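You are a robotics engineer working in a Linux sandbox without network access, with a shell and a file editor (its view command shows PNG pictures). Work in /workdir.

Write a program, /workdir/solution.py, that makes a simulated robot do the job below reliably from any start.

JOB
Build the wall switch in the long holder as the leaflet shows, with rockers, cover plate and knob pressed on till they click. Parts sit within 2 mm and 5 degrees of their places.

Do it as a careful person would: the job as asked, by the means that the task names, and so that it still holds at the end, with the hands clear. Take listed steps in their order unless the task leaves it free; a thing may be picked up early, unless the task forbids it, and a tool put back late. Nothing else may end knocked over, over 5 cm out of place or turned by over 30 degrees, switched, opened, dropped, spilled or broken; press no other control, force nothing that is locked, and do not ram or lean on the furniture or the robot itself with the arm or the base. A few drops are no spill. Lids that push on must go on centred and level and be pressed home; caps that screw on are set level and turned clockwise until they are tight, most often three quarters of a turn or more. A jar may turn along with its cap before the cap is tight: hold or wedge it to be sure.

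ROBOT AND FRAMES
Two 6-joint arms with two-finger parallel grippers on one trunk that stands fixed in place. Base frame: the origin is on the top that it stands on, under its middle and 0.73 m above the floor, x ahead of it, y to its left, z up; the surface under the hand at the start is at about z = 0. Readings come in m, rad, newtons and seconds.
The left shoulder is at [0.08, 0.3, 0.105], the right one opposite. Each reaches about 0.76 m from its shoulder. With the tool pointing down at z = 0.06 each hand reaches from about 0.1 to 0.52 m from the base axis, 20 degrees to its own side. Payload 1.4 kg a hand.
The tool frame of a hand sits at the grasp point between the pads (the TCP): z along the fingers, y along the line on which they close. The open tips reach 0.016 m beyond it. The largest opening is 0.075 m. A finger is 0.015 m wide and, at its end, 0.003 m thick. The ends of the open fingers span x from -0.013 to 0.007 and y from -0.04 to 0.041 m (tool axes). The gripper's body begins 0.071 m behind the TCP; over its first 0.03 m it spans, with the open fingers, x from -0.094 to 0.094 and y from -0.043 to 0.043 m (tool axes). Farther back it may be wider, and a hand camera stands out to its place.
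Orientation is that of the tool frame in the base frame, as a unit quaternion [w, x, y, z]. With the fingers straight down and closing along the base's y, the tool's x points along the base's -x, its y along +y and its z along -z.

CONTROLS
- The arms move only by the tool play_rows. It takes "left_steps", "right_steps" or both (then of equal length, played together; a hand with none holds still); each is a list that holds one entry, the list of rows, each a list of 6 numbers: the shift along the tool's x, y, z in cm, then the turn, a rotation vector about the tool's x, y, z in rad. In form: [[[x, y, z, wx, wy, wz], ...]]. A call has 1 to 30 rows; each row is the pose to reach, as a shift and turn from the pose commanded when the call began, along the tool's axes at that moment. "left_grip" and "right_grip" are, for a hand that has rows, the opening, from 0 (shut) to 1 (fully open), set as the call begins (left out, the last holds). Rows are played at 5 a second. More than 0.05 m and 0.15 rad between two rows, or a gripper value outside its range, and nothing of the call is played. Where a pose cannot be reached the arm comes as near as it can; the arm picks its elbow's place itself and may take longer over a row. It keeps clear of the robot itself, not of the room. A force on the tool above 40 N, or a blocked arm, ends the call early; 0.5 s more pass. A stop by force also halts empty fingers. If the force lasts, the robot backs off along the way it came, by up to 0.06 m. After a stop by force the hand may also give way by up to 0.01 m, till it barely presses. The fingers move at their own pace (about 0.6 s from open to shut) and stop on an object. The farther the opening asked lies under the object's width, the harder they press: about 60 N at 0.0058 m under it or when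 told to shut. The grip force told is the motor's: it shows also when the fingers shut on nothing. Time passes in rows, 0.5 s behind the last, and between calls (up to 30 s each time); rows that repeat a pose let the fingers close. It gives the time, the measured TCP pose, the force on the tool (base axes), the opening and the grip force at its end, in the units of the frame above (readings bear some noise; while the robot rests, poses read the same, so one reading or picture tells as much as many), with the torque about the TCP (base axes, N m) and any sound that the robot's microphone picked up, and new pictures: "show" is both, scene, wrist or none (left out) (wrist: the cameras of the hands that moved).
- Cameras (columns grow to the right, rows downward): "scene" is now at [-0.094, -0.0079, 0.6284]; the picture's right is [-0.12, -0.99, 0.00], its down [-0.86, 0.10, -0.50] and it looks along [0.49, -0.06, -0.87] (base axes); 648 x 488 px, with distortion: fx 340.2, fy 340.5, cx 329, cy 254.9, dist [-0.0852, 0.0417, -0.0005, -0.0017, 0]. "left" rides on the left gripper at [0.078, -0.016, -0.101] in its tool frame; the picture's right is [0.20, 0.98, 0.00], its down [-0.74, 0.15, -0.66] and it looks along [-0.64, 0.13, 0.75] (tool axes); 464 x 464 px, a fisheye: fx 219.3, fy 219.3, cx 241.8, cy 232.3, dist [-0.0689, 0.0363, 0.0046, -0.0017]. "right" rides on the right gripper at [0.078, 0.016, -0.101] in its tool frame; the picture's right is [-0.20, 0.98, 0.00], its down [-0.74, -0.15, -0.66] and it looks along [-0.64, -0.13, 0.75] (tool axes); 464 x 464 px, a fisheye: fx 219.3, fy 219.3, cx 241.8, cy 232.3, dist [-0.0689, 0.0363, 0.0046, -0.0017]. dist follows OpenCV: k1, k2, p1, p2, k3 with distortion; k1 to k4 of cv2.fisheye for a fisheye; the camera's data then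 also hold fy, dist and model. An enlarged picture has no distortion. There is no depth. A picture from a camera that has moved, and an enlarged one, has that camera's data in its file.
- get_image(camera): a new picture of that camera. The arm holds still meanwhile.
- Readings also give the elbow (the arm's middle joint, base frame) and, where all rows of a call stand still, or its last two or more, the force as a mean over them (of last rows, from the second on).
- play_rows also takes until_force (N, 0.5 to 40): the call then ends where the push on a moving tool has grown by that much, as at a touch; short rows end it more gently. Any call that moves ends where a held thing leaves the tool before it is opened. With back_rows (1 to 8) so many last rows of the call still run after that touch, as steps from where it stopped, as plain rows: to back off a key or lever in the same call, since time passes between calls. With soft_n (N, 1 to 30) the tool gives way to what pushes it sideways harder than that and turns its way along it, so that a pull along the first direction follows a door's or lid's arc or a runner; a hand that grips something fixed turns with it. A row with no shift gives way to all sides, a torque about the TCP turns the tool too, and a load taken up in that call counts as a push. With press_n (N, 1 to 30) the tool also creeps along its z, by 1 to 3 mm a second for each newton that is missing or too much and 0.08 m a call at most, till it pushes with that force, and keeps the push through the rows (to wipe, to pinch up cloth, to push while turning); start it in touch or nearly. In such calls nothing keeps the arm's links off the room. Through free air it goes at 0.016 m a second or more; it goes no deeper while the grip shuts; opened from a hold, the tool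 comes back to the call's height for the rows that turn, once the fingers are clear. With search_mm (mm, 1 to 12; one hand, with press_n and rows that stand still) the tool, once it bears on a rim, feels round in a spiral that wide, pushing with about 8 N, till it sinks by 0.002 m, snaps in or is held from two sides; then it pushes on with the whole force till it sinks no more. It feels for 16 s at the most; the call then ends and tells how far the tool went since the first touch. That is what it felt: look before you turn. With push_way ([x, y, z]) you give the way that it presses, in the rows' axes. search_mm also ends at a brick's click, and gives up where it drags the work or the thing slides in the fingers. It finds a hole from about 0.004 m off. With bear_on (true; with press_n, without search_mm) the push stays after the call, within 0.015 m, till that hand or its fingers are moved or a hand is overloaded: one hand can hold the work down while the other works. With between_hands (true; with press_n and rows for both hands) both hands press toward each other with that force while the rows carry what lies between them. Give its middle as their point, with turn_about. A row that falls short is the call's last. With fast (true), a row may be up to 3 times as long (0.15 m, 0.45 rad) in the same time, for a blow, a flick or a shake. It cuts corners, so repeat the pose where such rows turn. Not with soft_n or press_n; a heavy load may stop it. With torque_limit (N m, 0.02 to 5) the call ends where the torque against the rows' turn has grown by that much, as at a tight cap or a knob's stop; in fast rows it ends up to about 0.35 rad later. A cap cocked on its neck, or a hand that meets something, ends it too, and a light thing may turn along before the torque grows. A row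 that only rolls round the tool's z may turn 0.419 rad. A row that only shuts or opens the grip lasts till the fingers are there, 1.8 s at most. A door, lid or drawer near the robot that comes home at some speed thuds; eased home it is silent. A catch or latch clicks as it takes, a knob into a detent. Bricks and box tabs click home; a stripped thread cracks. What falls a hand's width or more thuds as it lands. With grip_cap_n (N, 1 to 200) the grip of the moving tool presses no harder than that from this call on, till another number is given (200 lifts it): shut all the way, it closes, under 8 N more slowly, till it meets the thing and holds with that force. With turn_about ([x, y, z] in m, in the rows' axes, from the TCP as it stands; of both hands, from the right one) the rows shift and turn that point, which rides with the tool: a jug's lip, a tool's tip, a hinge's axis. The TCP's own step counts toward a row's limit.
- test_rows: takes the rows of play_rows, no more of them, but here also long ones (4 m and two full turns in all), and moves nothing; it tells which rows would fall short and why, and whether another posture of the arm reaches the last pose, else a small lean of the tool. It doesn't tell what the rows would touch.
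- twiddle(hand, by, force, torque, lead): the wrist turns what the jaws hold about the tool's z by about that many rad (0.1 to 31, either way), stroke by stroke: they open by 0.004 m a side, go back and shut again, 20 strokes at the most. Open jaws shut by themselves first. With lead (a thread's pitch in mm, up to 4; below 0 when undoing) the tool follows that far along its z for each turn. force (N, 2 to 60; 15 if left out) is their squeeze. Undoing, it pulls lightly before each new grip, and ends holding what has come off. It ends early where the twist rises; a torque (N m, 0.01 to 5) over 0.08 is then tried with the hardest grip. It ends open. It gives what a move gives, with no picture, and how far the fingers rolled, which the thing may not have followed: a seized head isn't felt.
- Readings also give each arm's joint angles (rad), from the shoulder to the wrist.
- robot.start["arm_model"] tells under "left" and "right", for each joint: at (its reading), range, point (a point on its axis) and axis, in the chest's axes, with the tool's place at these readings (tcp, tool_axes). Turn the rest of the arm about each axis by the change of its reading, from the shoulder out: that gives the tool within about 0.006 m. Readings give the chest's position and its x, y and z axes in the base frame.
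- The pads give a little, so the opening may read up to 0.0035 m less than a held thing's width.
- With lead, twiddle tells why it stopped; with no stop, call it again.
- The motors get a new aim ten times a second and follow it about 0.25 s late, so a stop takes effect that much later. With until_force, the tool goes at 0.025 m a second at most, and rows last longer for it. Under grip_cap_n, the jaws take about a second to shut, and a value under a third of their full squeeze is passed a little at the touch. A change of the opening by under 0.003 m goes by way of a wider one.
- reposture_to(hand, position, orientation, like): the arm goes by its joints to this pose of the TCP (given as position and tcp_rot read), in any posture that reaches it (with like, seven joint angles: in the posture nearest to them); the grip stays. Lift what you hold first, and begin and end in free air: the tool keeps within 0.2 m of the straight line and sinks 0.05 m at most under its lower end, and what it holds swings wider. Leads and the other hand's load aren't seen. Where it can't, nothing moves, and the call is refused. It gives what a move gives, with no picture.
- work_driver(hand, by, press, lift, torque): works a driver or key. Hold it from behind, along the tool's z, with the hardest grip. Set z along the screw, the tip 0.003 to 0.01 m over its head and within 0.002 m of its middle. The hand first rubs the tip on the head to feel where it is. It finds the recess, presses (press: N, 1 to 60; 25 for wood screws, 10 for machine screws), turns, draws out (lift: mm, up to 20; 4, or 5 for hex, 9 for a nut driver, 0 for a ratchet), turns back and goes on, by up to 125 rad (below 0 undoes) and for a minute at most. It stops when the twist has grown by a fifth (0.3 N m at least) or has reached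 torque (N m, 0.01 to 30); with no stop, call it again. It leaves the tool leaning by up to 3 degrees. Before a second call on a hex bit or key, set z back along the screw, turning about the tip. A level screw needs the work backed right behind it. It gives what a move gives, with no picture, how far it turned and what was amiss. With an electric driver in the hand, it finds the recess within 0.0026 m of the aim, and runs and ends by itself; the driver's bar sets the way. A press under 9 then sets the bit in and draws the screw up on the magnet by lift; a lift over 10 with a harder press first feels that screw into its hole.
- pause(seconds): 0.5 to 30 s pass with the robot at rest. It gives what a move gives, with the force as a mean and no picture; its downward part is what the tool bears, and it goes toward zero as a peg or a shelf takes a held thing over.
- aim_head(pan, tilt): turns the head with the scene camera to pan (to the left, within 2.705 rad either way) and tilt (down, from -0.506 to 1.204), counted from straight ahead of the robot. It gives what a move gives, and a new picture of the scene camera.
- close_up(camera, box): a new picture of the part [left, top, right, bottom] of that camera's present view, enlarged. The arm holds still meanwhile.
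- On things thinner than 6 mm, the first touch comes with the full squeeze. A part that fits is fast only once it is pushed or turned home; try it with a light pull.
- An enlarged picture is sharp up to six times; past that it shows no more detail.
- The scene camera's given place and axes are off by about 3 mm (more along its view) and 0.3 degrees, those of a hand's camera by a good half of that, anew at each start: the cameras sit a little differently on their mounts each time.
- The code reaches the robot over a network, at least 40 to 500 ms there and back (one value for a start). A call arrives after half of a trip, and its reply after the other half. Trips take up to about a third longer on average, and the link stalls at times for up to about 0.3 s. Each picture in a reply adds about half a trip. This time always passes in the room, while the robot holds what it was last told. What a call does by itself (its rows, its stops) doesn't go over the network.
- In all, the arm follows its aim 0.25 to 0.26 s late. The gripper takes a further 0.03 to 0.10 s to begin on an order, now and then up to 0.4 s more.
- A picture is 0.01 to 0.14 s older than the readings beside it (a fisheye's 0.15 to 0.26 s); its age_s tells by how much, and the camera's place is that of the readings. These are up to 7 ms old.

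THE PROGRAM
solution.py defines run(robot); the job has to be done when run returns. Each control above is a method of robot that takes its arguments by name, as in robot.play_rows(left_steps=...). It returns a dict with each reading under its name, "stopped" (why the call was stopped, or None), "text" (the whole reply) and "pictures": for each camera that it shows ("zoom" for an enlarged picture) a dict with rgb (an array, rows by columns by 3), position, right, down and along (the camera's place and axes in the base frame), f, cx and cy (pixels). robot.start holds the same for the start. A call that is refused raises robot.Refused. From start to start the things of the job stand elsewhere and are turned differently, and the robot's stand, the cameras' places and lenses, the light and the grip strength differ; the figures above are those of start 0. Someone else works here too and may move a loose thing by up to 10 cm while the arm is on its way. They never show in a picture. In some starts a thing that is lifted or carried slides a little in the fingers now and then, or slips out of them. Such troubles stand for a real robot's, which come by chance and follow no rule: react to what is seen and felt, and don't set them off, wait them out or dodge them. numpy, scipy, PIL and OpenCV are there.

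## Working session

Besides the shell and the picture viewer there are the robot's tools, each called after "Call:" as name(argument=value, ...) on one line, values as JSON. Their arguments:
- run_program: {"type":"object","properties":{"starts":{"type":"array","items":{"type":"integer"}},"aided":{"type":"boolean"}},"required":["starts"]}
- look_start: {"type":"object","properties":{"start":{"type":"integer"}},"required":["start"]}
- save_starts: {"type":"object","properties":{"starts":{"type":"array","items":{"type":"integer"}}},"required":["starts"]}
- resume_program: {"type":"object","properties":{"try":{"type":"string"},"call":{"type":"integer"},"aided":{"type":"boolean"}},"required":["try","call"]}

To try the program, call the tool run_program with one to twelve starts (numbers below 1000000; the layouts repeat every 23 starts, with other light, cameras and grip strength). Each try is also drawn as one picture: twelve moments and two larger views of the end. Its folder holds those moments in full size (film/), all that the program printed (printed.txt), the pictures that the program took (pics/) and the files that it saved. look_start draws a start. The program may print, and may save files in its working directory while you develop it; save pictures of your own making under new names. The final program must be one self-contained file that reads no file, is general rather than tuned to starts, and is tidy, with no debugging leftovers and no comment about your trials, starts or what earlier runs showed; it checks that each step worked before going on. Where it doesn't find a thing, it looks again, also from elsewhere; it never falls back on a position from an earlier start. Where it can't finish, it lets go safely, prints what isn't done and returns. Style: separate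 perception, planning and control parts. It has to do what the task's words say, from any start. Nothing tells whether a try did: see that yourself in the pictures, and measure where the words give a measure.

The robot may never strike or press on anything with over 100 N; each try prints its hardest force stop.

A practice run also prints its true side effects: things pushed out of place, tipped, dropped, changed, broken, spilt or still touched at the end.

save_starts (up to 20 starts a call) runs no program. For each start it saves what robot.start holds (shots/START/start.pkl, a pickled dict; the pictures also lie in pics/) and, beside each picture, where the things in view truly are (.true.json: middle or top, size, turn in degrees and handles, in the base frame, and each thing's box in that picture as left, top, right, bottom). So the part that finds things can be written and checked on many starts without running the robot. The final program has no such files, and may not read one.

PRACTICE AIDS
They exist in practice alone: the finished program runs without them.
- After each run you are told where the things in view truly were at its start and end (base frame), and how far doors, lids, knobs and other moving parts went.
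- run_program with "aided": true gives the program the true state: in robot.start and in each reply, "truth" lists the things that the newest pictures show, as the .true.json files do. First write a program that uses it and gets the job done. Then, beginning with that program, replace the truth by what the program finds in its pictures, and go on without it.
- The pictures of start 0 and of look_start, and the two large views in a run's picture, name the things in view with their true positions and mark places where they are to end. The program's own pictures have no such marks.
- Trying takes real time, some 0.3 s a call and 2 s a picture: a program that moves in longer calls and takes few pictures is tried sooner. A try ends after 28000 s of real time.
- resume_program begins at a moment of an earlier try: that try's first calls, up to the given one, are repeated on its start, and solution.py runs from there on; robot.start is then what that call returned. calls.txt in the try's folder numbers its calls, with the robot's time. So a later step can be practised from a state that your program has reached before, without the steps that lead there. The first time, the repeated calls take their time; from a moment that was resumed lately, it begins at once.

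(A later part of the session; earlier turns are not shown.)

```bash
cd /workdir && cat src/50_kinematics.py src/55_steps.py src/57_plan.py
```

```text
# ======================================================================================
# Planning
# ======================================================================================

def downward(x, y, z, heading):
    """A tool pose with the fingers straight down and the camera's side toward a heading."""
    return flat(x, y, z, heading) @ rigid((np.pi, 0, 0))


class Linkage:
    """An arm's kinematics: a turning foot, three pitch joints, a wrist swing and a roll."""

    JOINTS = [0, 1, 3, 4, 5, 6]

    def __init__(self, model, chest):
        self.rest = np.array(model["at"])[self.JOINTS]
        self.limits = np.array(model["range"])[self.JOINTS]
        self.points = carry(chest, np.array(model["point"])[self.JOINTS])
        self.axes = unit(np.array(model["axis"])[self.JOINTS]) @ chest[:3, :3].T
        axes = Rotation.from_matrix(np.array(model["tool_axes"])).as_matrix()
        tools = [chest @ rigid(turn, model["tcp"]) for turn in (axes, axes.T)]
        self.tool = max(tools, key=lambda tool: abs(tool[:3, 2] @ self.axes[5]))
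        self.foot, shoulder, elbow, knuckle = self.points[:4]
        wrist = self.points[5] + self.axes[5] * ((self.points[4] - self.points[5]) @ self.axes[5])
        self.wrist_in_tool = carry(inverse(self.tool), wrist)
        self.shoulder = np.array([np.linalg.norm((shoulder - self.foot)[:2]), shoulder[2]])
        self.lengths = np.linalg.norm(np.diff([shoulder, elbow, knuckle, wrist], axis=0), axis=1)
        self.side = np.sign(self.axes[0, 2])
        self.zero = np.zeros(6)
        self.zero = self.rest - self.angles_for(self.tool)

    def forward(self, angles):
        """The tool's pose, and a point on and the direction of each joint's axis."""
        motion, points, axes = np.eye(4), [], []
        for point, axis, change in zip(self.points, self.axes, angles - self.rest):
            points.append(carry(motion, point))
            axes.append(motion[:3, :3] @ axis)
            turn = rigid(axis * change)[:3, :3]
            motion = motion @ rigid(turn, point - turn @ point)
        return motion @ self.tool, np.array(points), np.array(axes)

    def rates(self, angles):
        """How the tool moves, along and about its own axes, with each joint."""
        tool, points, axes = self.forward(angles)
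        return np.vstack([(np.cross(axes, tool[:3, 3] - points) @ tool[:3, :3]).T, (axes @ tool[:3, :3]).T])

    def angles_for(self, tool):
        """The elbow-up joint angles for a tool pose, or None where the arm is too short."""
        wrist = carry(tool, self.wrist_in_tool)
        out = wrist - self.foot
        bearing = np.arctan2(out[1], out[0])
        x_axis, _, z_axis = (flat(yaw=-bearing) @ tool)[:3, :3].T
        pitch = np.pi + np.arctan2(-z_axis[0], -z_axis[2])
        swing_axis = np.array([np.cos(pitch), 0, -np.sin(pitch)])
        roll = np.arctan2(np.linalg.det([swing_axis, x_axis, z_axis]), swing_axis @ x_axis)
        upper, fore, neck = self.lengths
        span = (np.hypot(*out[:2]), wrist[2]) - self.shoulder - neck * np.array([np.sin(pitch), np.cos(pitch)])
        cosine = (span @ span - upper ** 2 - fore ** 2) / (2 * upper * fore)
        if abs(cosine) > 1:
            return None
        bend = np.arccos(cosine)
        lean = np.arctan2(*span) - np.arctan2(fore * np.sin(bend), upper + fore * cosine)
        return self.zero + (self.side * bearing, lean, bend, pitch - lean - bend,
                            -self.side * np.arcsin(z_axis[1]), self.side * roll)

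    def slack(self, tool):
        """How far the tightest joint stays from its end, or the elbow from straight; negative if beyond."""
        angles = self.angles_for(tool)
        if angles is None:
            return -1.0
        return min((angles - self.limits[:, 0]).min(), (self.limits[:, 1] - angles).min(),
                   0.5 * (angles[2] - self.zero[2] - 0.2))
@dataclass(eq=False)
class Seat:
    """One step of the leaflet: a kind of part, and its place on the part that takes it."""
    kind: Kind
    base: "Seat | None"
    x_mm: float
    z_mm: float
    pose: "np.ndarray | None" = None     # where the part sits, once it is in

    @property
    def place(self):
        return self.base.pose @ flat(self.x_mm * MM, 0, self.z_mm * MM)

    @property
    def stack(self):
        """The seats from the holder up to this one."""
        return (self.base.stack if self.base else []) + [self]


def leaflet_steps(holder_pose):
    """The holder and then the thirteen parts in the leaflet's order; x runs right as seen from the label."""
    holder = Seat(HOLDER, None, 0, 0, holder_pose)
    frame = Seat(FRAME, holder, 0, 11)
    modules = [Seat(kind, frame, (bay - 1.5) * BAY_PITCH, 3) for bay, kind in enumerate((BODY, BODY, BODY, DIMMER))]
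    sliders = [Seat(SLIDER, body, 0, 14) for body in modules[:3]]
    rockers = [Seat(kind, slider, 0, 5) for kind, slider in zip((RED_ROCKER, WHITE_ROCKER, WHITE_ROCKER), sliders)]
    return [holder, frame, *modules, *sliders, *rockers, Seat(COVER, frame, 0, 12), Seat(KNOB, modules[3], 0, 20)]


class Bench:
    """What is known to stand on the bench.  Its constants are in the holder's axes."""

    WORK_AREA = np.array([(-0.46, -0.34), (0.45, 0.28)])
    KEEP_OUT = {"wall": ((-2, 0.42, -1), (2, 1, 2)), "sill": ((-0.16, 0.36, 0.18), (2, 1, 0.34)),
                "shelf": ((-2, -2, -1), (-0.64, 1, 2)), "other kit": ((0.53, -0.2, 0), (2, 1, 0.11)),
                "other leaflet": ((0.5, 0.19, 0), (2, 1, 0.28))}

    def __init__(self, holder, leaflet):
        self.holder, self.leaflet = holder, leaflet
        self.seats = leaflet_steps(holder)
        self.loose = []
        self.furniture = [Solid(box_corners(*box)).moved(holder) for box in self.KEEP_OUT.values()]
        self.board = LEAFLET.solids[0].moved(leaflet)

    @property
    def filled(self):
        return [seat for seat in self.seats if seat.pose is not None]

    @property
    def empty(self):
        return [seat for seat in self.seats if seat.pose is None]

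    @property
    def assembly(self):
        """The solids of the holder and of the parts in it."""
        return [solid for seat in self.filled for solid in seat.kind.solids(seat.pose)]

    @property
    def missing(self):
        """The kinds of which fewer parts have been found than are still to be fitted."""
        needed, found = [seat.kind for seat in self.empty], [part.kind for part in self.loose]
        return [kind for kind in dict.fromkeys(needed) if found.count(kind) < needed.count(kind)]

    def covers(self, point, margin=0.0):
        """Whether a point lies in the work area, grown by a margin."""
        spot = carry(inverse(self.holder), (*point[:2], 0))[:2]
        return (spot > self.WORK_AREA[0] - margin).all() and (spot < self.WORK_AREA[1] + margin).all()

    def note(self, sightings):
        """Takes in parts that were seen; they replace what was thought to lie there."""
        taken = Obstacles([self.board, *HOLDER.solids(self.holder)])
        fresh = [part for part in distinct(sightings) if self.covers(part.pose[:3, 3])
                 and taken.clearance(balls_of([part.pose[:3, 3] + 5 * MM * UP], 0)) > 0]
        for old, new in itertools.product(self.loose, fresh):
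            if old.kind is new.kind and apart(old.pose, new.pose) < 10 * MM:
                new.failed_grasps = old.failed_grasps
        self.loose = fresh + [old for old in self.loose if not any(overlap(old, new) for new in fresh)]

    def solids(self, without=()):
        """Everything that an arm has to keep clear of, but for the given parts and seats."""
        things = [thing for thing in self.loose + self.filled if thing not in without]
        return [*self.furniture, self.board.grown(6 * MM),
                *(solid for thing in things for solid in thing.kind.solids(thing.pose))]
def grasp_of(kind, turn, lean=0.0, cant=0.0):
    """The tool's pose in a part's axes: turned about the upright, leaning toward the camera's side, canted aside."""
    tips = kind.tips_mm * MM + 5 * MM * abs(np.sin(lean))
    return downward(0, 0, tips, turn) @ rigid((cant, 0, 0)) @ rigid((0, -lean, 0)) @ rigid(shift=(1.5 * MM, 0, -TIP))


def width_of(kind, grasp):
    return kind.size[np.argmax(np.abs(grasp[:3, 1]))]


def limb(start, end, radius):
    """A solid round a stretch."""
    rays = unit([ray for ray in itertools.product((-1, 0, 1), repeat=3) if np.count_nonzero(ray) == 2])
    return Solid(np.vstack([start + 1.25 * radius * rays, end + 1.25 * radius * rays]))


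@dataclass
class Leg:
    """One arm's errand: a part, how it is gripped, and its turn in its seat or else its spot on the bench."""
    arm: "Arm"
    part: Sighting
    grasp: np.ndarray
    opening: float
    cost: float
    turn: "np.ndarray | None" = None
    spot: "np.ndarray | None" = None


class Planner:
    """Chooses arms, grasps and routes."""

    TRAVEL_TIPS = 85 * MM
    FITTING_TILTS = np.array([(lean, 0) for lean in (0, 8, 16, 22)]) * DEG
    RELAY_TILTS = np.array(list(itertools.product((0, 12, -12, 22, -22, 32, 42), (0, 7, -7, 13, -13)))) * DEG
    RELAY_COST = 3.5
    POLE = [limb(np.array([0.005, 0, -0.04]), np.array([0.005, 0, -0.02]), 0.06),
            limb(np.array([0.005, 0, 0]), np.array([-0.17, 0, 0.6]), 0.035)]

    def __init__(self, bench, arms):
        self.bench, self.arms = bench, arms
        feet = [arm.linkage.foot * (1, 1, 0) for arm in arms]
        self.feet = {arm: limb(foot, foot + 0.105 * UP, 0.05) for arm, foot in zip(arms, feet)}
        self.plates = [Solid(foot + box_corners((-0.037, -0.102, -0.01), (0.037, 0.102, 0.004))) for foot in feet]

    def obstacles(self, arm, without=(), also=()):
        feet = [foot for other, foot in self.feet.items() if other is not arm]
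        return Obstacles([*self.bench.solids(without), *self.POLE, *feet, *also])

    @staticmethod
    def clearance(arm, tool, opening, obstacles, load=()):
        """How far the arm, its hand and the points of a load stay from the obstacles and from each other."""
        angles = arm.linkage.angles_for(tool)
        if angles is None:
            return -1.0
        foot, shoulder, elbow, knuckle = arm.linkage.forward(angles)[1][:4]
        hand = hand_balls(opening, arm.mount[:3, 3], load)
        hand[:, :3] = carry(tool, hand[:, :3])
        trunk = np.vstack([np.linspace(foot * (1, 1, 0), shoulder, 4), np.linspace(shoulder, elbow, 8)])
        own = (cdist(hand[:, :3], trunk).min(axis=1) - hand[:, 3]).min() - 0.053
        return min(own, obstacles.clearance(np.vstack([hand, balls_of(np.linspace(elbow, knuckle, 5), 0.05)])))

    def strain(self, arm, tool, rise, opening, obstacles):
        """The cost of working at a tool pose and up to a rise above it; infinite where the arm cannot."""
        slack = min(arm.slack(tool), arm.slack(raised(tool, rise)))
        room = self.clearance(arm, tool, opening, obstacles) if slack > 0.05 else -1.0
        if room < -1 * MM:
            return np.inf
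        return 15 * max(0.0, 0.18 - slack) + 4 * max(0.0, 1 - room / (5 * MM))

    def pickups(self, arm, part, turns, tilts):
        """The ways in which an arm can pick a part up, the easiest first."""
        obstacles = self.obstacles(arm, [part])
        legs = []
        for turn, (lean, cant) in itertools.product(np.arange(12) * 30 * DEG if part.kind.round else turns, tilts):
            grasp = grasp_of(part.kind, turn, lean, cant)
            cost = abs(lean) / (20 * DEG) + (lean / (18 * DEG)) ** 2 + abs(cant) / (5 * DEG)
            cost += 6 * sum(side == arm.side and np.allclose(grasp, tried, atol=0.2)
                            for side, tried in part.failed_grasps)
            options = []
            for gap, extra in ((8 * MM, 0.0), (4.5 * MM, 1.0)):
                opening = min(WIDEST, width_of(part.kind, grasp) + 2 * gap)
                scrapes = carry(grasp, [(0, side * opening / 2, TIP) for side in (-1, 1)])[:, 2].min() < 0.9 * MM
                strain = np.inf if scrapes else self.strain(arm, part.pose @ grasp, 40 * MM, opening, obstacles)
                options.append(Leg(arm, part, grasp, opening, cost + extra + strain))
            legs.append(min(options, key=cost_of))
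        return sorted((leg for leg in legs if leg.cost < np.inf), key=cost_of)

    def fitting(self, arm, part, seat):
        """The easiest leg that takes a part straight to its seat, or None."""
        obstacles = self.obstacles(arm, [part, *self.bench.filled])
        legs = []
        for leg in self.pickups(arm, part, (0, np.pi), self.FITTING_TILTS):
            for heading in (0, np.pi):
                turn = flat(yaw=heading - yaw_of(leg.grasp))
                tool = seat.place @ turn @ leg.grasp
                cost = self.strain(arm, tool, (seat.kind.entry_mm + 32) * MM, leg.opening, obstacles)
                legs.append(replace(leg, turn=turn, cost=leg.cost + cost))
        return min((leg for leg in legs if leg.cost < np.inf), key=cost_of, default=None)

    def free_spots(self, part, near):
        """Level poses with room for a part and the fingers, those nearest to a point first."""
        obstacles = self.obstacles(None, [part], self.plates)
        half = part.kind.size[:2] / 2
        footprint = [(x, y, 2 * MM) for x in np.linspace(-half[0], half[0], 9 if part.kind.large else 3)
                     for y in np.linspace(-half[1], half[1], 4)]
        spots = [spot for spot in itertools.product(np.arange(0.06, 0.55, 0.02), np.arange(-0.44, 0.45, 0.02))
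                 if self.bench.covers(spot, -30 * MM - part.kind.radius)]
        spots.sort(key=lambda spot: np.linalg.norm(spot - near[:2]))
        for room in (22 * MM, 12 * MM):
            for spot, yaw in itertools.product(spots, np.arange(6) * 30 * DEG):
                pose = flat(*spot, 0, yaw)
                if obstacles.clearance(balls_of(carry(pose, footprint), 0)) > room:
                    yield pose

    def setting_down(self, leg, spot):
        """A leg completed by the easier way of setting its part down on a spot."""
        obstacles = self.obstacles(leg.arm, [leg.part])
        places = [spot @ flat(yaw=turn) for turn in (0, np.pi)]
        return min((replace(leg, spot=place,
                            cost=leg.cost + self.strain(leg.arm, place @ leg.grasp, 40 * MM, leg.opening, obstacles))
                    for place in places), key=cost_of)

    def parking_for(self, arm):
        """A pose on the bench where an arm can stand the part that it holds."""
        part = Sighting(arm.held, arm.tool @ arm.hold, 1.0)
        leg = Leg(arm, part, inverse(arm.hold), min(WIDEST, arm.opening + 12 * MM), 0.0)
        near = 0.55 * self.bench.holder[:3, 3] + 0.45 * arm.linkage.foot
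        legs = (self.setting_down(leg, spot) for spot in self.free_spots(part, near))
        return next((leg.spot for leg in legs if leg.cost < 1), None)

    def relay(self, part, seat):
        """The easiest leg that moves a part to a spot from which it can be fitted, or None."""
        turns = np.arange(0, 360, 180 if part.kind.large else 90) * DEG
        pickups = sorted((leg for arm in self.arms for leg in self.pickups(arm, part, turns, self.RELAY_TILTS)[:5]),
                         key=cost_of)
        between = np.mean([arm.linkage.foot for arm in self.arms], axis=0) + (0.17, 0, 0)
        legs = []
        for spot in itertools.islice(self.free_spots(part, between), 600 if pickups else 0):
            onward = [self.fitting(arm, Sighting(part.kind, spot, 1.0), seat) for arm in self.arms]
            onward = min((leg.cost for leg in onward if leg), default=np.inf)
            if onward < self.RELAY_COST:
                leg = min((self.setting_down(leg, spot) for leg in pickups), key=cost_of)
                if leg.cost < np.inf:
                    legs.append(replace(leg, cost=leg.cost + onward + self.RELAY_COST))
            if len(legs) >= 12:
                break
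        return min(legs, key=cost_of, default=None)

    def next_leg(self, seat):
        """The leg that best brings a part nearer to a seat, or None."""
        parts = [part for part in self.bench.loose if part.kind is seat.kind]
        legs = [leg for part in parts for arm in self.arms if (leg := self.fitting(arm, part, seat))]
        if all(leg.cost > self.RELAY_COST for leg in legs):
            legs += [leg for part in parts if (leg := self.relay(part, seat))]
        return min(legs, key=cost_of, default=None)

    @staticmethod
    def drawn_in(arm, tool, radius):
        """A tool pose shifted toward the arm's foot till the wrist is within a radius of it."""
        out = (carry(tool, arm.linkage.wrist_in_tool) - arm.linkage.foot) * (1, 1, 0)
        return rigid(shift=unit(out) * min(0.0, radius - np.linalg.norm(out))) @ tool

    def aloft(self, arm, tool):
        """The pose at travelling height over a tool pose, drawn in where the arm is too short."""
        tool = raised(tool, max(0.0, self.TRAVEL_TIPS - carry(tool, (0, 0, TIP))[2]))
        options = [self.drawn_in(arm, tool, radius) for radius in np.arange(0.56, 0.36, -0.01)]
        return next((option for option in options if arm.slack(option) > 0.04), tool)

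    @staticmethod
    def sweep(arm, first, last):
        """Tool poses after the first up to the last, with the joints turning evenly and the height held."""
        start, end = arm.linkage.angles_for(first), arm.linkage.angles_for(last)
        if start is None or end is None:
            return [last]
        poses = []
        for share in np.linspace(0, 1, int(np.abs(end - start).max() / 0.13) + 2)[1:-1]:
            tool = arm.linkage.forward(start + share * (end - start))[0]
            poses.append(raised(tool, first[2, 3] + share * (last[2, 3] - first[2, 3]) - tool[2, 3]))
        return poses + [last]

    def route(self, arm, goal, load=()):
        """Tool poses that lead up, across and down to a goal, and the least clearance on the way across."""
        others = [limb(*ends, 0.05) for other in self.arms if other is not arm for ends in other.stretches]
        obstacles = self.obstacles(arm, also=others)
        first, last = self.aloft(arm, arm.tool), self.aloft(arm, goal)
        enough = min(15 * MM, *(self.clearance(arm, end, WIDEST, obstacles, load) - MM for end in (first, last)))
        best = None
        for radius in (np.inf, 0.38, 0.32, 0.27, 0.23, 0.2):
            corners = [first, self.drawn_in(arm, first, radius), self.drawn_in(arm, last, radius), last]
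            poses = [pose for ends in zip(corners, corners[1:]) for pose in self.sweep(arm, *ends)]
            room = min(self.clearance(arm, pose, WIDEST, obstacles, load) for pose in poses)
            if best is None or room > best[1] + MM:
                best = [first, *poses, goal], room
            if room >= enough:
                break
        return best

    @staticmethod
    def high_pose(arm, bearing, radius, height):
        spot = arm.linkage.foot[:2] + radius * np.array([np.cos(bearing), np.sin(bearing)])
        return downward(*spot, height, bearing + np.pi)

    def attainable(self, arm, tools):
        """Those of these high poses that an arm can get to with room to spare."""
        obstacles = self.obstacles(arm)
        enough = min(8 * MM, self.clearance(arm, self.aloft(arm, arm.tool), WIDEST, obstacles) - 3 * MM)
        return (tool for tool in tools if arm.slack(tool) > 0.03
                and self.clearance(arm, tool, WIDEST, obstacles) > 12 * MM and self.route(arm, tool)[1] > enough)

    def lookouts(self, arm, bearings, radius):
        """High poses round an arm's foot; the bearings count in degrees, outward from straight ahead."""
        outward = DEG * np.sign(arm.linkage.foot[1])
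        return self.attainable(arm, [self.high_pose(arm, bearing * outward, radius, 0.15) for bearing in bearings])

    def facing(self, arm, point):
        """A high pose from which a hand's camera sees a point on the bench."""
        out = (point - arm.linkage.foot)[:2]
        tools = [self.high_pose(arm, np.arctan2(out[1], out[0]), min(np.linalg.norm(out) + 0.03, 0.42) - back, 0.11)
                 for back in (0, 0.03, 0.06, 0.1, 0.15)]
        return next(self.attainable(arm, tools), arm.tool)

    def rest_pose(self, arm):
        """Where an arm waits, out of the other's way and of the scene camera's view."""
        return next(self.lookouts(arm, (80, 60, 100, 40, 20, 0, -15, -30, -45, -60), 0.2), arm.tool)


def cost_of(leg):
    return leg.cost
```

```bash
cd /workdir && cat src/60_arm.py src/65_scout.py
```

```text
# ======================================================================================
# Control
# ======================================================================================

class Setback(Exception):
    """A step did not work out and may be tried again."""


class Rig:
    """The robot's latest readings, the clicks that it has heard, and its cameras."""

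    def __init__(self, robot):
        self.robot = robot
        self.readings = robot.start
        self.lenses = {name: View(picture) for name, picture in robot.start["pictures"].items()}
        self.clicks = 0

    def act(self, control, **arguments):
        try:
            self.readings = getattr(self.robot, control)(**arguments)
        except self.robot.Refused as refusal:
            raise Setback(f"{control} was refused: {refusal}") from refusal
        self.clicks += bool(re.search(r"heard:.*(snap|click)", self.readings["text"]))
        return self.readings

    def aim_head(self, point):
        """Turns the scene camera toward a point."""
        x, y, z = point - self.lenses["scene"].pose[:3, 3]
        reply = self.act("aim_head", pan=float(np.clip(np.arctan2(y, x), -1.5, 1.5)),
                         tilt=float(min(np.arctan2(-z, np.hypot(x, y)), 1.2)))
        self.lenses["scene"] = View(reply["pictures"]["scene"])

    def close_up(self, camera, points):
        """An enlarged picture round points given in the camera's axes."""
        lens = self.lenses[camera]
        pixels = np.clip(lens.pixels(points), 0, (lens.width, lens.height))
        low, high = np.floor(pixels.min(axis=0)), np.ceil(pixels.max(axis=0))
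        if (high - low).min() < 16:
            raise Setback(f"the {camera} camera does not look that way")
        return View(self.robot.close_up(camera=camera, box=[int(n) for n in (*low, *high)])["pictures"]["zoom"])


class Arm:
    """One arm, moved in true poses: its readings corrected by what its camera has seen."""

    def __init__(self, rig, side):
        self.rig, self.side = rig, side
        start = rig.robot.start
        chest = rigid(np.array(start["chest axes"]).T, start["chest position"])
        self.linkage = Linkage(start["arm_model"][side], chest)
        self.error = ReadingError(self.linkage, self.angles)
        self.mount = inverse(self.read_pose) @ rig.lenses[side].pose
        self.command = self.read_pose    # what the motors will read once they have followed their aim
        self.command_known = False
        self.calibrated = False
        self.held = None                 # the kind of part in the fingers
        self.hold = None                 # its pose in the tool's axes

    def reading(self, name):
        return self.rig.readings[f"{self.side}_{name}"]

    @property
    def angles(self):
        return np.array(self.reading("joint angles"))[Linkage.JOINTS]

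    @property
    def opening(self):
        return self.reading("grip_width")

    @property
    def read_pose(self):
        w, x, y, z = self.reading("tcp_rot")
        return rigid(Rotation.from_quat([x, y, z, w]).as_matrix(), self.reading("position"))

    @property
    def tool(self):
        return nudged(self.read_pose, self.error.offset(self.angles))

    @property
    def camera(self):
        return self.tool @ self.mount

    @property
    def stretches(self):
        """The ends of the arm's straight pieces, from the foot to the fingers."""
        tool, joints, _ = self.linkage.forward(self.angles)
        chain = [*joints[:4], *carry(tool, [(-0.044, 0, -0.06), self.mount[:3, 3], (0, 0, -0.03)])]
        return list(zip(chain, chain[1:]))

    @property
    def load(self):
        """The corners of the held part in the tool's axes."""
        return carry(self.hold, self.held.corners) if self.held else ()

    def slack(self, tool):
        return self.linkage.slack(self.error.as_read(tool))

    def play(self, poses, opening=None, **options):
        """Plays one row for each of these read poses, in as few calls as the robot allows."""
        if opening is not None:
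            options[f"{self.side}_grip"] = float(np.clip(opening / WIDEST, 0, 1))
        while poses:
            offsets = (offset_of(inverse(self.command) @ pose) for pose in poses[:30])
            rows = [(offset * (100, 100, 100, 1, 1, 1)).tolist()
                    for offset in itertools.takewhile(lambda offset: np.linalg.norm(offset[3:]) < 2.9, offsets)]
            reply = self.rig.act("play_rows", **{f"{self.side}_steps": [rows]}, **options)
            self.error.follow(self.angles)
            self.command, poses = poses[len(rows) - 1], poses[len(rows):]
            short = "out of reach" in reply["text"] and np.linalg.norm((self.command - self.read_pose)[:3, 3]) > 15 * MM
            if reply["stopped"] or short:
                self.command, self.command_known = self.read_pose, False
                raise Setback(f"the {self.side} arm was stopped: {reply['stopped'] or 'out of reach'}")

    def run_up(self, goal):
        """A read pose above a read goal from which every joint comes in one way, so that friction acts alike."""
        above = raised(goal, 9 * MM)
        angles = self.linkage.angles_for(above)
        if angles is None:
            return goal
        rates = self.linkage.rates(angles)
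        swing = 0.028
        foot_turn = -swing * (rates[:3, 4] @ rates[:3, 0]) / (rates[:3, 0] @ rates[:3, 0])
        return nudged(above, rates @ (foot_turn, 0, 0, 0, swing, 0.03))

    def move(self, *tools, fine=False, **options):
        """Moves through free air by way of true tool poses, and learns how far the arm trails its aim."""
        *stations, goal = [self.error.as_read(tool) for tool in tools]
        poses = [self.command]
        for station in stations + [self.run_up(goal) if fine else goal]:
            poses += steps_between(poses[-1], station, 40 * MM, 0.145)
        if fine:
            poses += poses[-1:] + steps_between(poses[-1], goal, 2 * MM, 0.145)
        trust = 0.6 if self.command_known and np.linalg.norm((goal - self.command)[:3, 3]) < 35 * MM else 1.0
        self.play(poses[1:] + [goal], **options)
        self.command, self.command_known = nudged(goal, trust * offset_of(inverse(goal) @ self.read_pose)), fine

    def lift(self, height):
        self.command = self.command if self.command_known else self.read_pose
        self.move(*steps_between(self.tool, raised(self.tool, height), 12 * MM, 1.0))

    def press(self, force, seconds, **options):
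        """Creeps straight down till the hand pushes with a force."""
        down = self.tool[:3, :3].T @ -UP
        self.command_known = False
        self.play([self.command] * int(5 * seconds), press_n=force, push_way=down.tolist(), **options)
        self.command = self.read_pose
        self.error.loosen()

    def grip(self, opening):
        self.play([self.command], opening)

    def screens(self, margin=1.0 * MM):
        """What of the hand stands in its camera's way."""
        return [(solid.moved(inverse(self.mount)), margin) for solid in hand_solids(self.opening)]

    def close_up(self, point, radius):
        """An enlarged picture of a ball round a true point."""
        middle = carry(inverse(self.camera), point)
        view = self.rig.close_up(self.side, middle + radius * np.vstack([np.eye(3)[:2], -np.eye(3)[:2]]))
        view.pose = self.camera
        return view

    def find_fingers(self):
        """Measures where the camera sits relative to the fingertips."""
        view = self.close_up(carry(self.tool, (0, 0, 5 * MM)), 50 * MM)
        sureness = sureness_of(3 * MM, 3 * MM, 0.15 * DEG, 0.15 * DEG)
        fit = seek_shape(view, fingers_shape(self.opening), inverse(self.mount), sureness, 6 * MM)
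        if fit.support > 0.85:
            self.mount = inverse(fit.pose)
        return fit.support > 0.85

    def sight(self, view, shape, pose, spread, screens=(), least=0.7):
        """Finds a resting thing in a picture and corrects the hand's pose by it.

        Returns the thing's pose, moved by its share of the mismatch, or None if it is not there.
        """
        tool_in_thing = inverse(pose) @ self.tool
        before = self.error.spread_at(tool_in_thing) + spread
        expected = inverse(self.camera) @ pose
        shift, yaw = np.sqrt(np.trace(before[:3, :3])), np.sqrt(before[5, 5])
        variants = [(0, 0, z, 0, 0, turn) for z in ((0, -4 * MM, 4 * MM) if before[2, 2] > (3 * MM) ** 2 else (0,))
                    for turn in ((0, -3.5 * DEG, 3.5 * DEG) if yaw > 1.5 * DEG else (0,))]
        fit = seek_shape(view, shape, expected, np.linalg.inv(before), 2 * MM + 2.5 * shift,
                         [*self.screens(), *screens], variants)
        if fit.support < least:
            return None
        surprise = offset_of(inverse(expected) @ fit.pose)
        self.error.correct(tool_in_thing, surprise, before, np.linalg.inv(np.linalg.inv(before) + fit.information))
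        view.pose = self.camera
        return nudged(pose, spread @ np.linalg.solve(before, surprise))

    def holds(self):
        """Whether the fingers still stand as wide as the part that they took."""
        return self.held is not None and abs(self.opening + MM - width_of(self.held, inverse(self.hold))) < 3.5 * MM

    def find_hold(self, view, hiding=()):
        """Measures how the held part sits in the fingers; it may have slid or swung between them."""
        squared = between_pads(self.hold)
        expected = inverse(self.mount) @ squared
        to_part = transfer(inverse(squared) @ rigid(shift=(0, 0, TIP - 4 * MM)))
        firm, loose = (np.linalg.inv(to_part @ np.diag(np.square(spreads)) @ to_part.T) for spreads in (
            (0.25 * MM, 0.3 * MM, 0.25 * MM, 0.5 * DEG, 0.5 * DEG, 0.5 * DEG),
            (3 * MM, 0.4 * MM, 3 * MM, 0.8 * DEG, 6 * DEG, 0.6 * DEG)))
        screens = self.screens(0.3 * MM) + [(solid.moved(inverse(self.camera)), 0.0) for solid in hiding]
        best = fit_shape(view, self.held.shape, expected, firm, screens=screens, blurs=(2.5, 2, 1.5, 1, 1, 1))
        for swings in ((0,), (-4, 4, -8, 8, -13, 13, -19, 19)):
            variants = [to_part @ (0, 0, 0, 0, swing * DEG, 0) for swing in swings]
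            fit = seek_shape(view, self.held.shape, expected, loose, 7 * MM, screens, variants)
            best = fit if fit.support > best.support + 0.04 else best
            if best.support > 0.8:
                break
        if best.support < 0.62:
            raise Setback(f"the {self.held.name} cannot be made out in the fingers")
        self.hold = self.mount @ best.pose
class Scout:
    """Points the cameras at the bench to find the holder, the leaflet and the loose parts."""

    TILE = 0.23

    def __init__(self, rig, arms):
        self.rig, self.arms = rig, arms

    def scene_view(self, middle, half, height=20 * MM):
        """An enlarged scene picture of a square on the bench; the head turns if it has to."""
        corners = box_corners((-half, -half, 0), (half, half, height)) + (*middle[:2], 0)
        lens = self.rig.lenses["scene"]
        inner = 0.3 * corners + 0.7 * corners.mean(axis=0)
        if not lens.shows(lens.pixels(carry(inverse(lens.pose), inner))).all():
            self.rig.aim_head(corners.mean(axis=0))
        return self.rig.close_up("scene", carry(inverse(self.rig.lenses["scene"].pose), corners))

    def screens(self, view):
        return [(limb(*ends, 0.04).moved(inverse(view.pose)), 0.0) for arm in self.arms for ends in arm.stretches]

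    def find_large(self, overview, kind):
        """The best sighting of a large thing: guessed from an overview and confirmed close up."""
        found = []
        for guess in find_parts(overview, [kind], (0.25, 0), 0.6, least=0.4)[:4]:
            middle, half = guess.pose[:2, 3], kind.radius + 20 * MM
            view = self.scene_view(middle, half)
            found += find_parts(view, [kind], middle, half, self.screens(view))
            if any(part.support > 0.8 for part in found):
                break
        return max(found, key=lambda part: part.support, default=None)

    def find_holder(self):
        """The holder's pose, with its label toward the robot."""
        for aside in (0, 0.25, -0.25):
            self.rig.aim_head(np.array([0.26, aside, 0]))
            holder = self.find_large(self.rig.lenses["scene"], HOLDER)
            if holder:
                return holder.pose @ flat(yaw=np.pi * (holder.pose[0, 1] < 0))
        raise Setback("the holder was not found")

    def find_leaflet(self, holder):
        """The pose of the leaflet, which stands somewhere behind the holder."""
        behind = holder @ flat(0.02, 0.18)
        middle = carry(behind, (0, 0.07, 0.1))
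        sureness = sureness_of(0.1, 1 * MM, 0.2 * DEG, 0.3)
        variants = [(0, y, 0, 0, 0, yaw * DEG) for y in (-0.04, 0, 0.04) for yaw in np.arange(-12, 12.1, 1.5)]
        for half in (0.28, 0.36):
            view = self.scene_view(middle, half, 0.22)
            screens = self.screens(view)
            rough = seek_shape(view, LEAFLET, inverse(view.pose) @ behind, sureness, 0.12, screens, variants, tries=8)
            columns = [seek_shape(view, LEAFLET, rough.pose @ flat(0.134 * column), sureness, 0.015, screens)
                       for column in (-1, 0, 1)]
            fit = max(columns, key=lambda fit: fit.support * fit.share)
            if fit.support > 0.5:
                return grounded(view, fit.pose)
            self.rig.aim_head(middle)
        raise Setback("the leaflet was not found")

    def scan_from_head(self, bench):
        """Lists the loose parts that the scene camera shows."""
        kinds = list(dict.fromkeys(seat.kind for seat in bench.empty))
        self.rig.aim_head(carry(bench.holder, (0, -0.06, 0)))
        overview = self.rig.lenses["scene"]
        found = [part for kind in kinds if kind.large and (part := self.find_large(overview, kind))]
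        for step in itertools.product(np.arange(-2, 3), np.arange(-2.5, 3)):
            middle = carry(bench.holder, (0, -0.03, 0))[:2] + self.TILE * np.array(step)
            if bench.covers(middle, 0.3 * self.TILE):
                half = self.TILE / 2 + 25 * MM
                found += find_parts(self.scene_view(middle, half), [k for k in kinds if not k.large], middle, half)
        bench.note(found)

    @staticmethod
    def scan_from_hand(bench, arm, kinds, steps=((0, 0),)):
        """Looks for parts in squares round the spot under a hand's camera, till one more is found."""
        known = len(bench.loose)
        for ahead, aside in steps:
            middle = carry(arm.tool, (0.05 + 0.1 * ahead, 0.11 * aside, 0)) * (1, 1, 0)
            view = arm.close_up(middle, 0.14)
            bench.note(find_parts(view, kinds, middle, 0.15, arm.screens()))
            if len(bench.loose) > known:
                return
```

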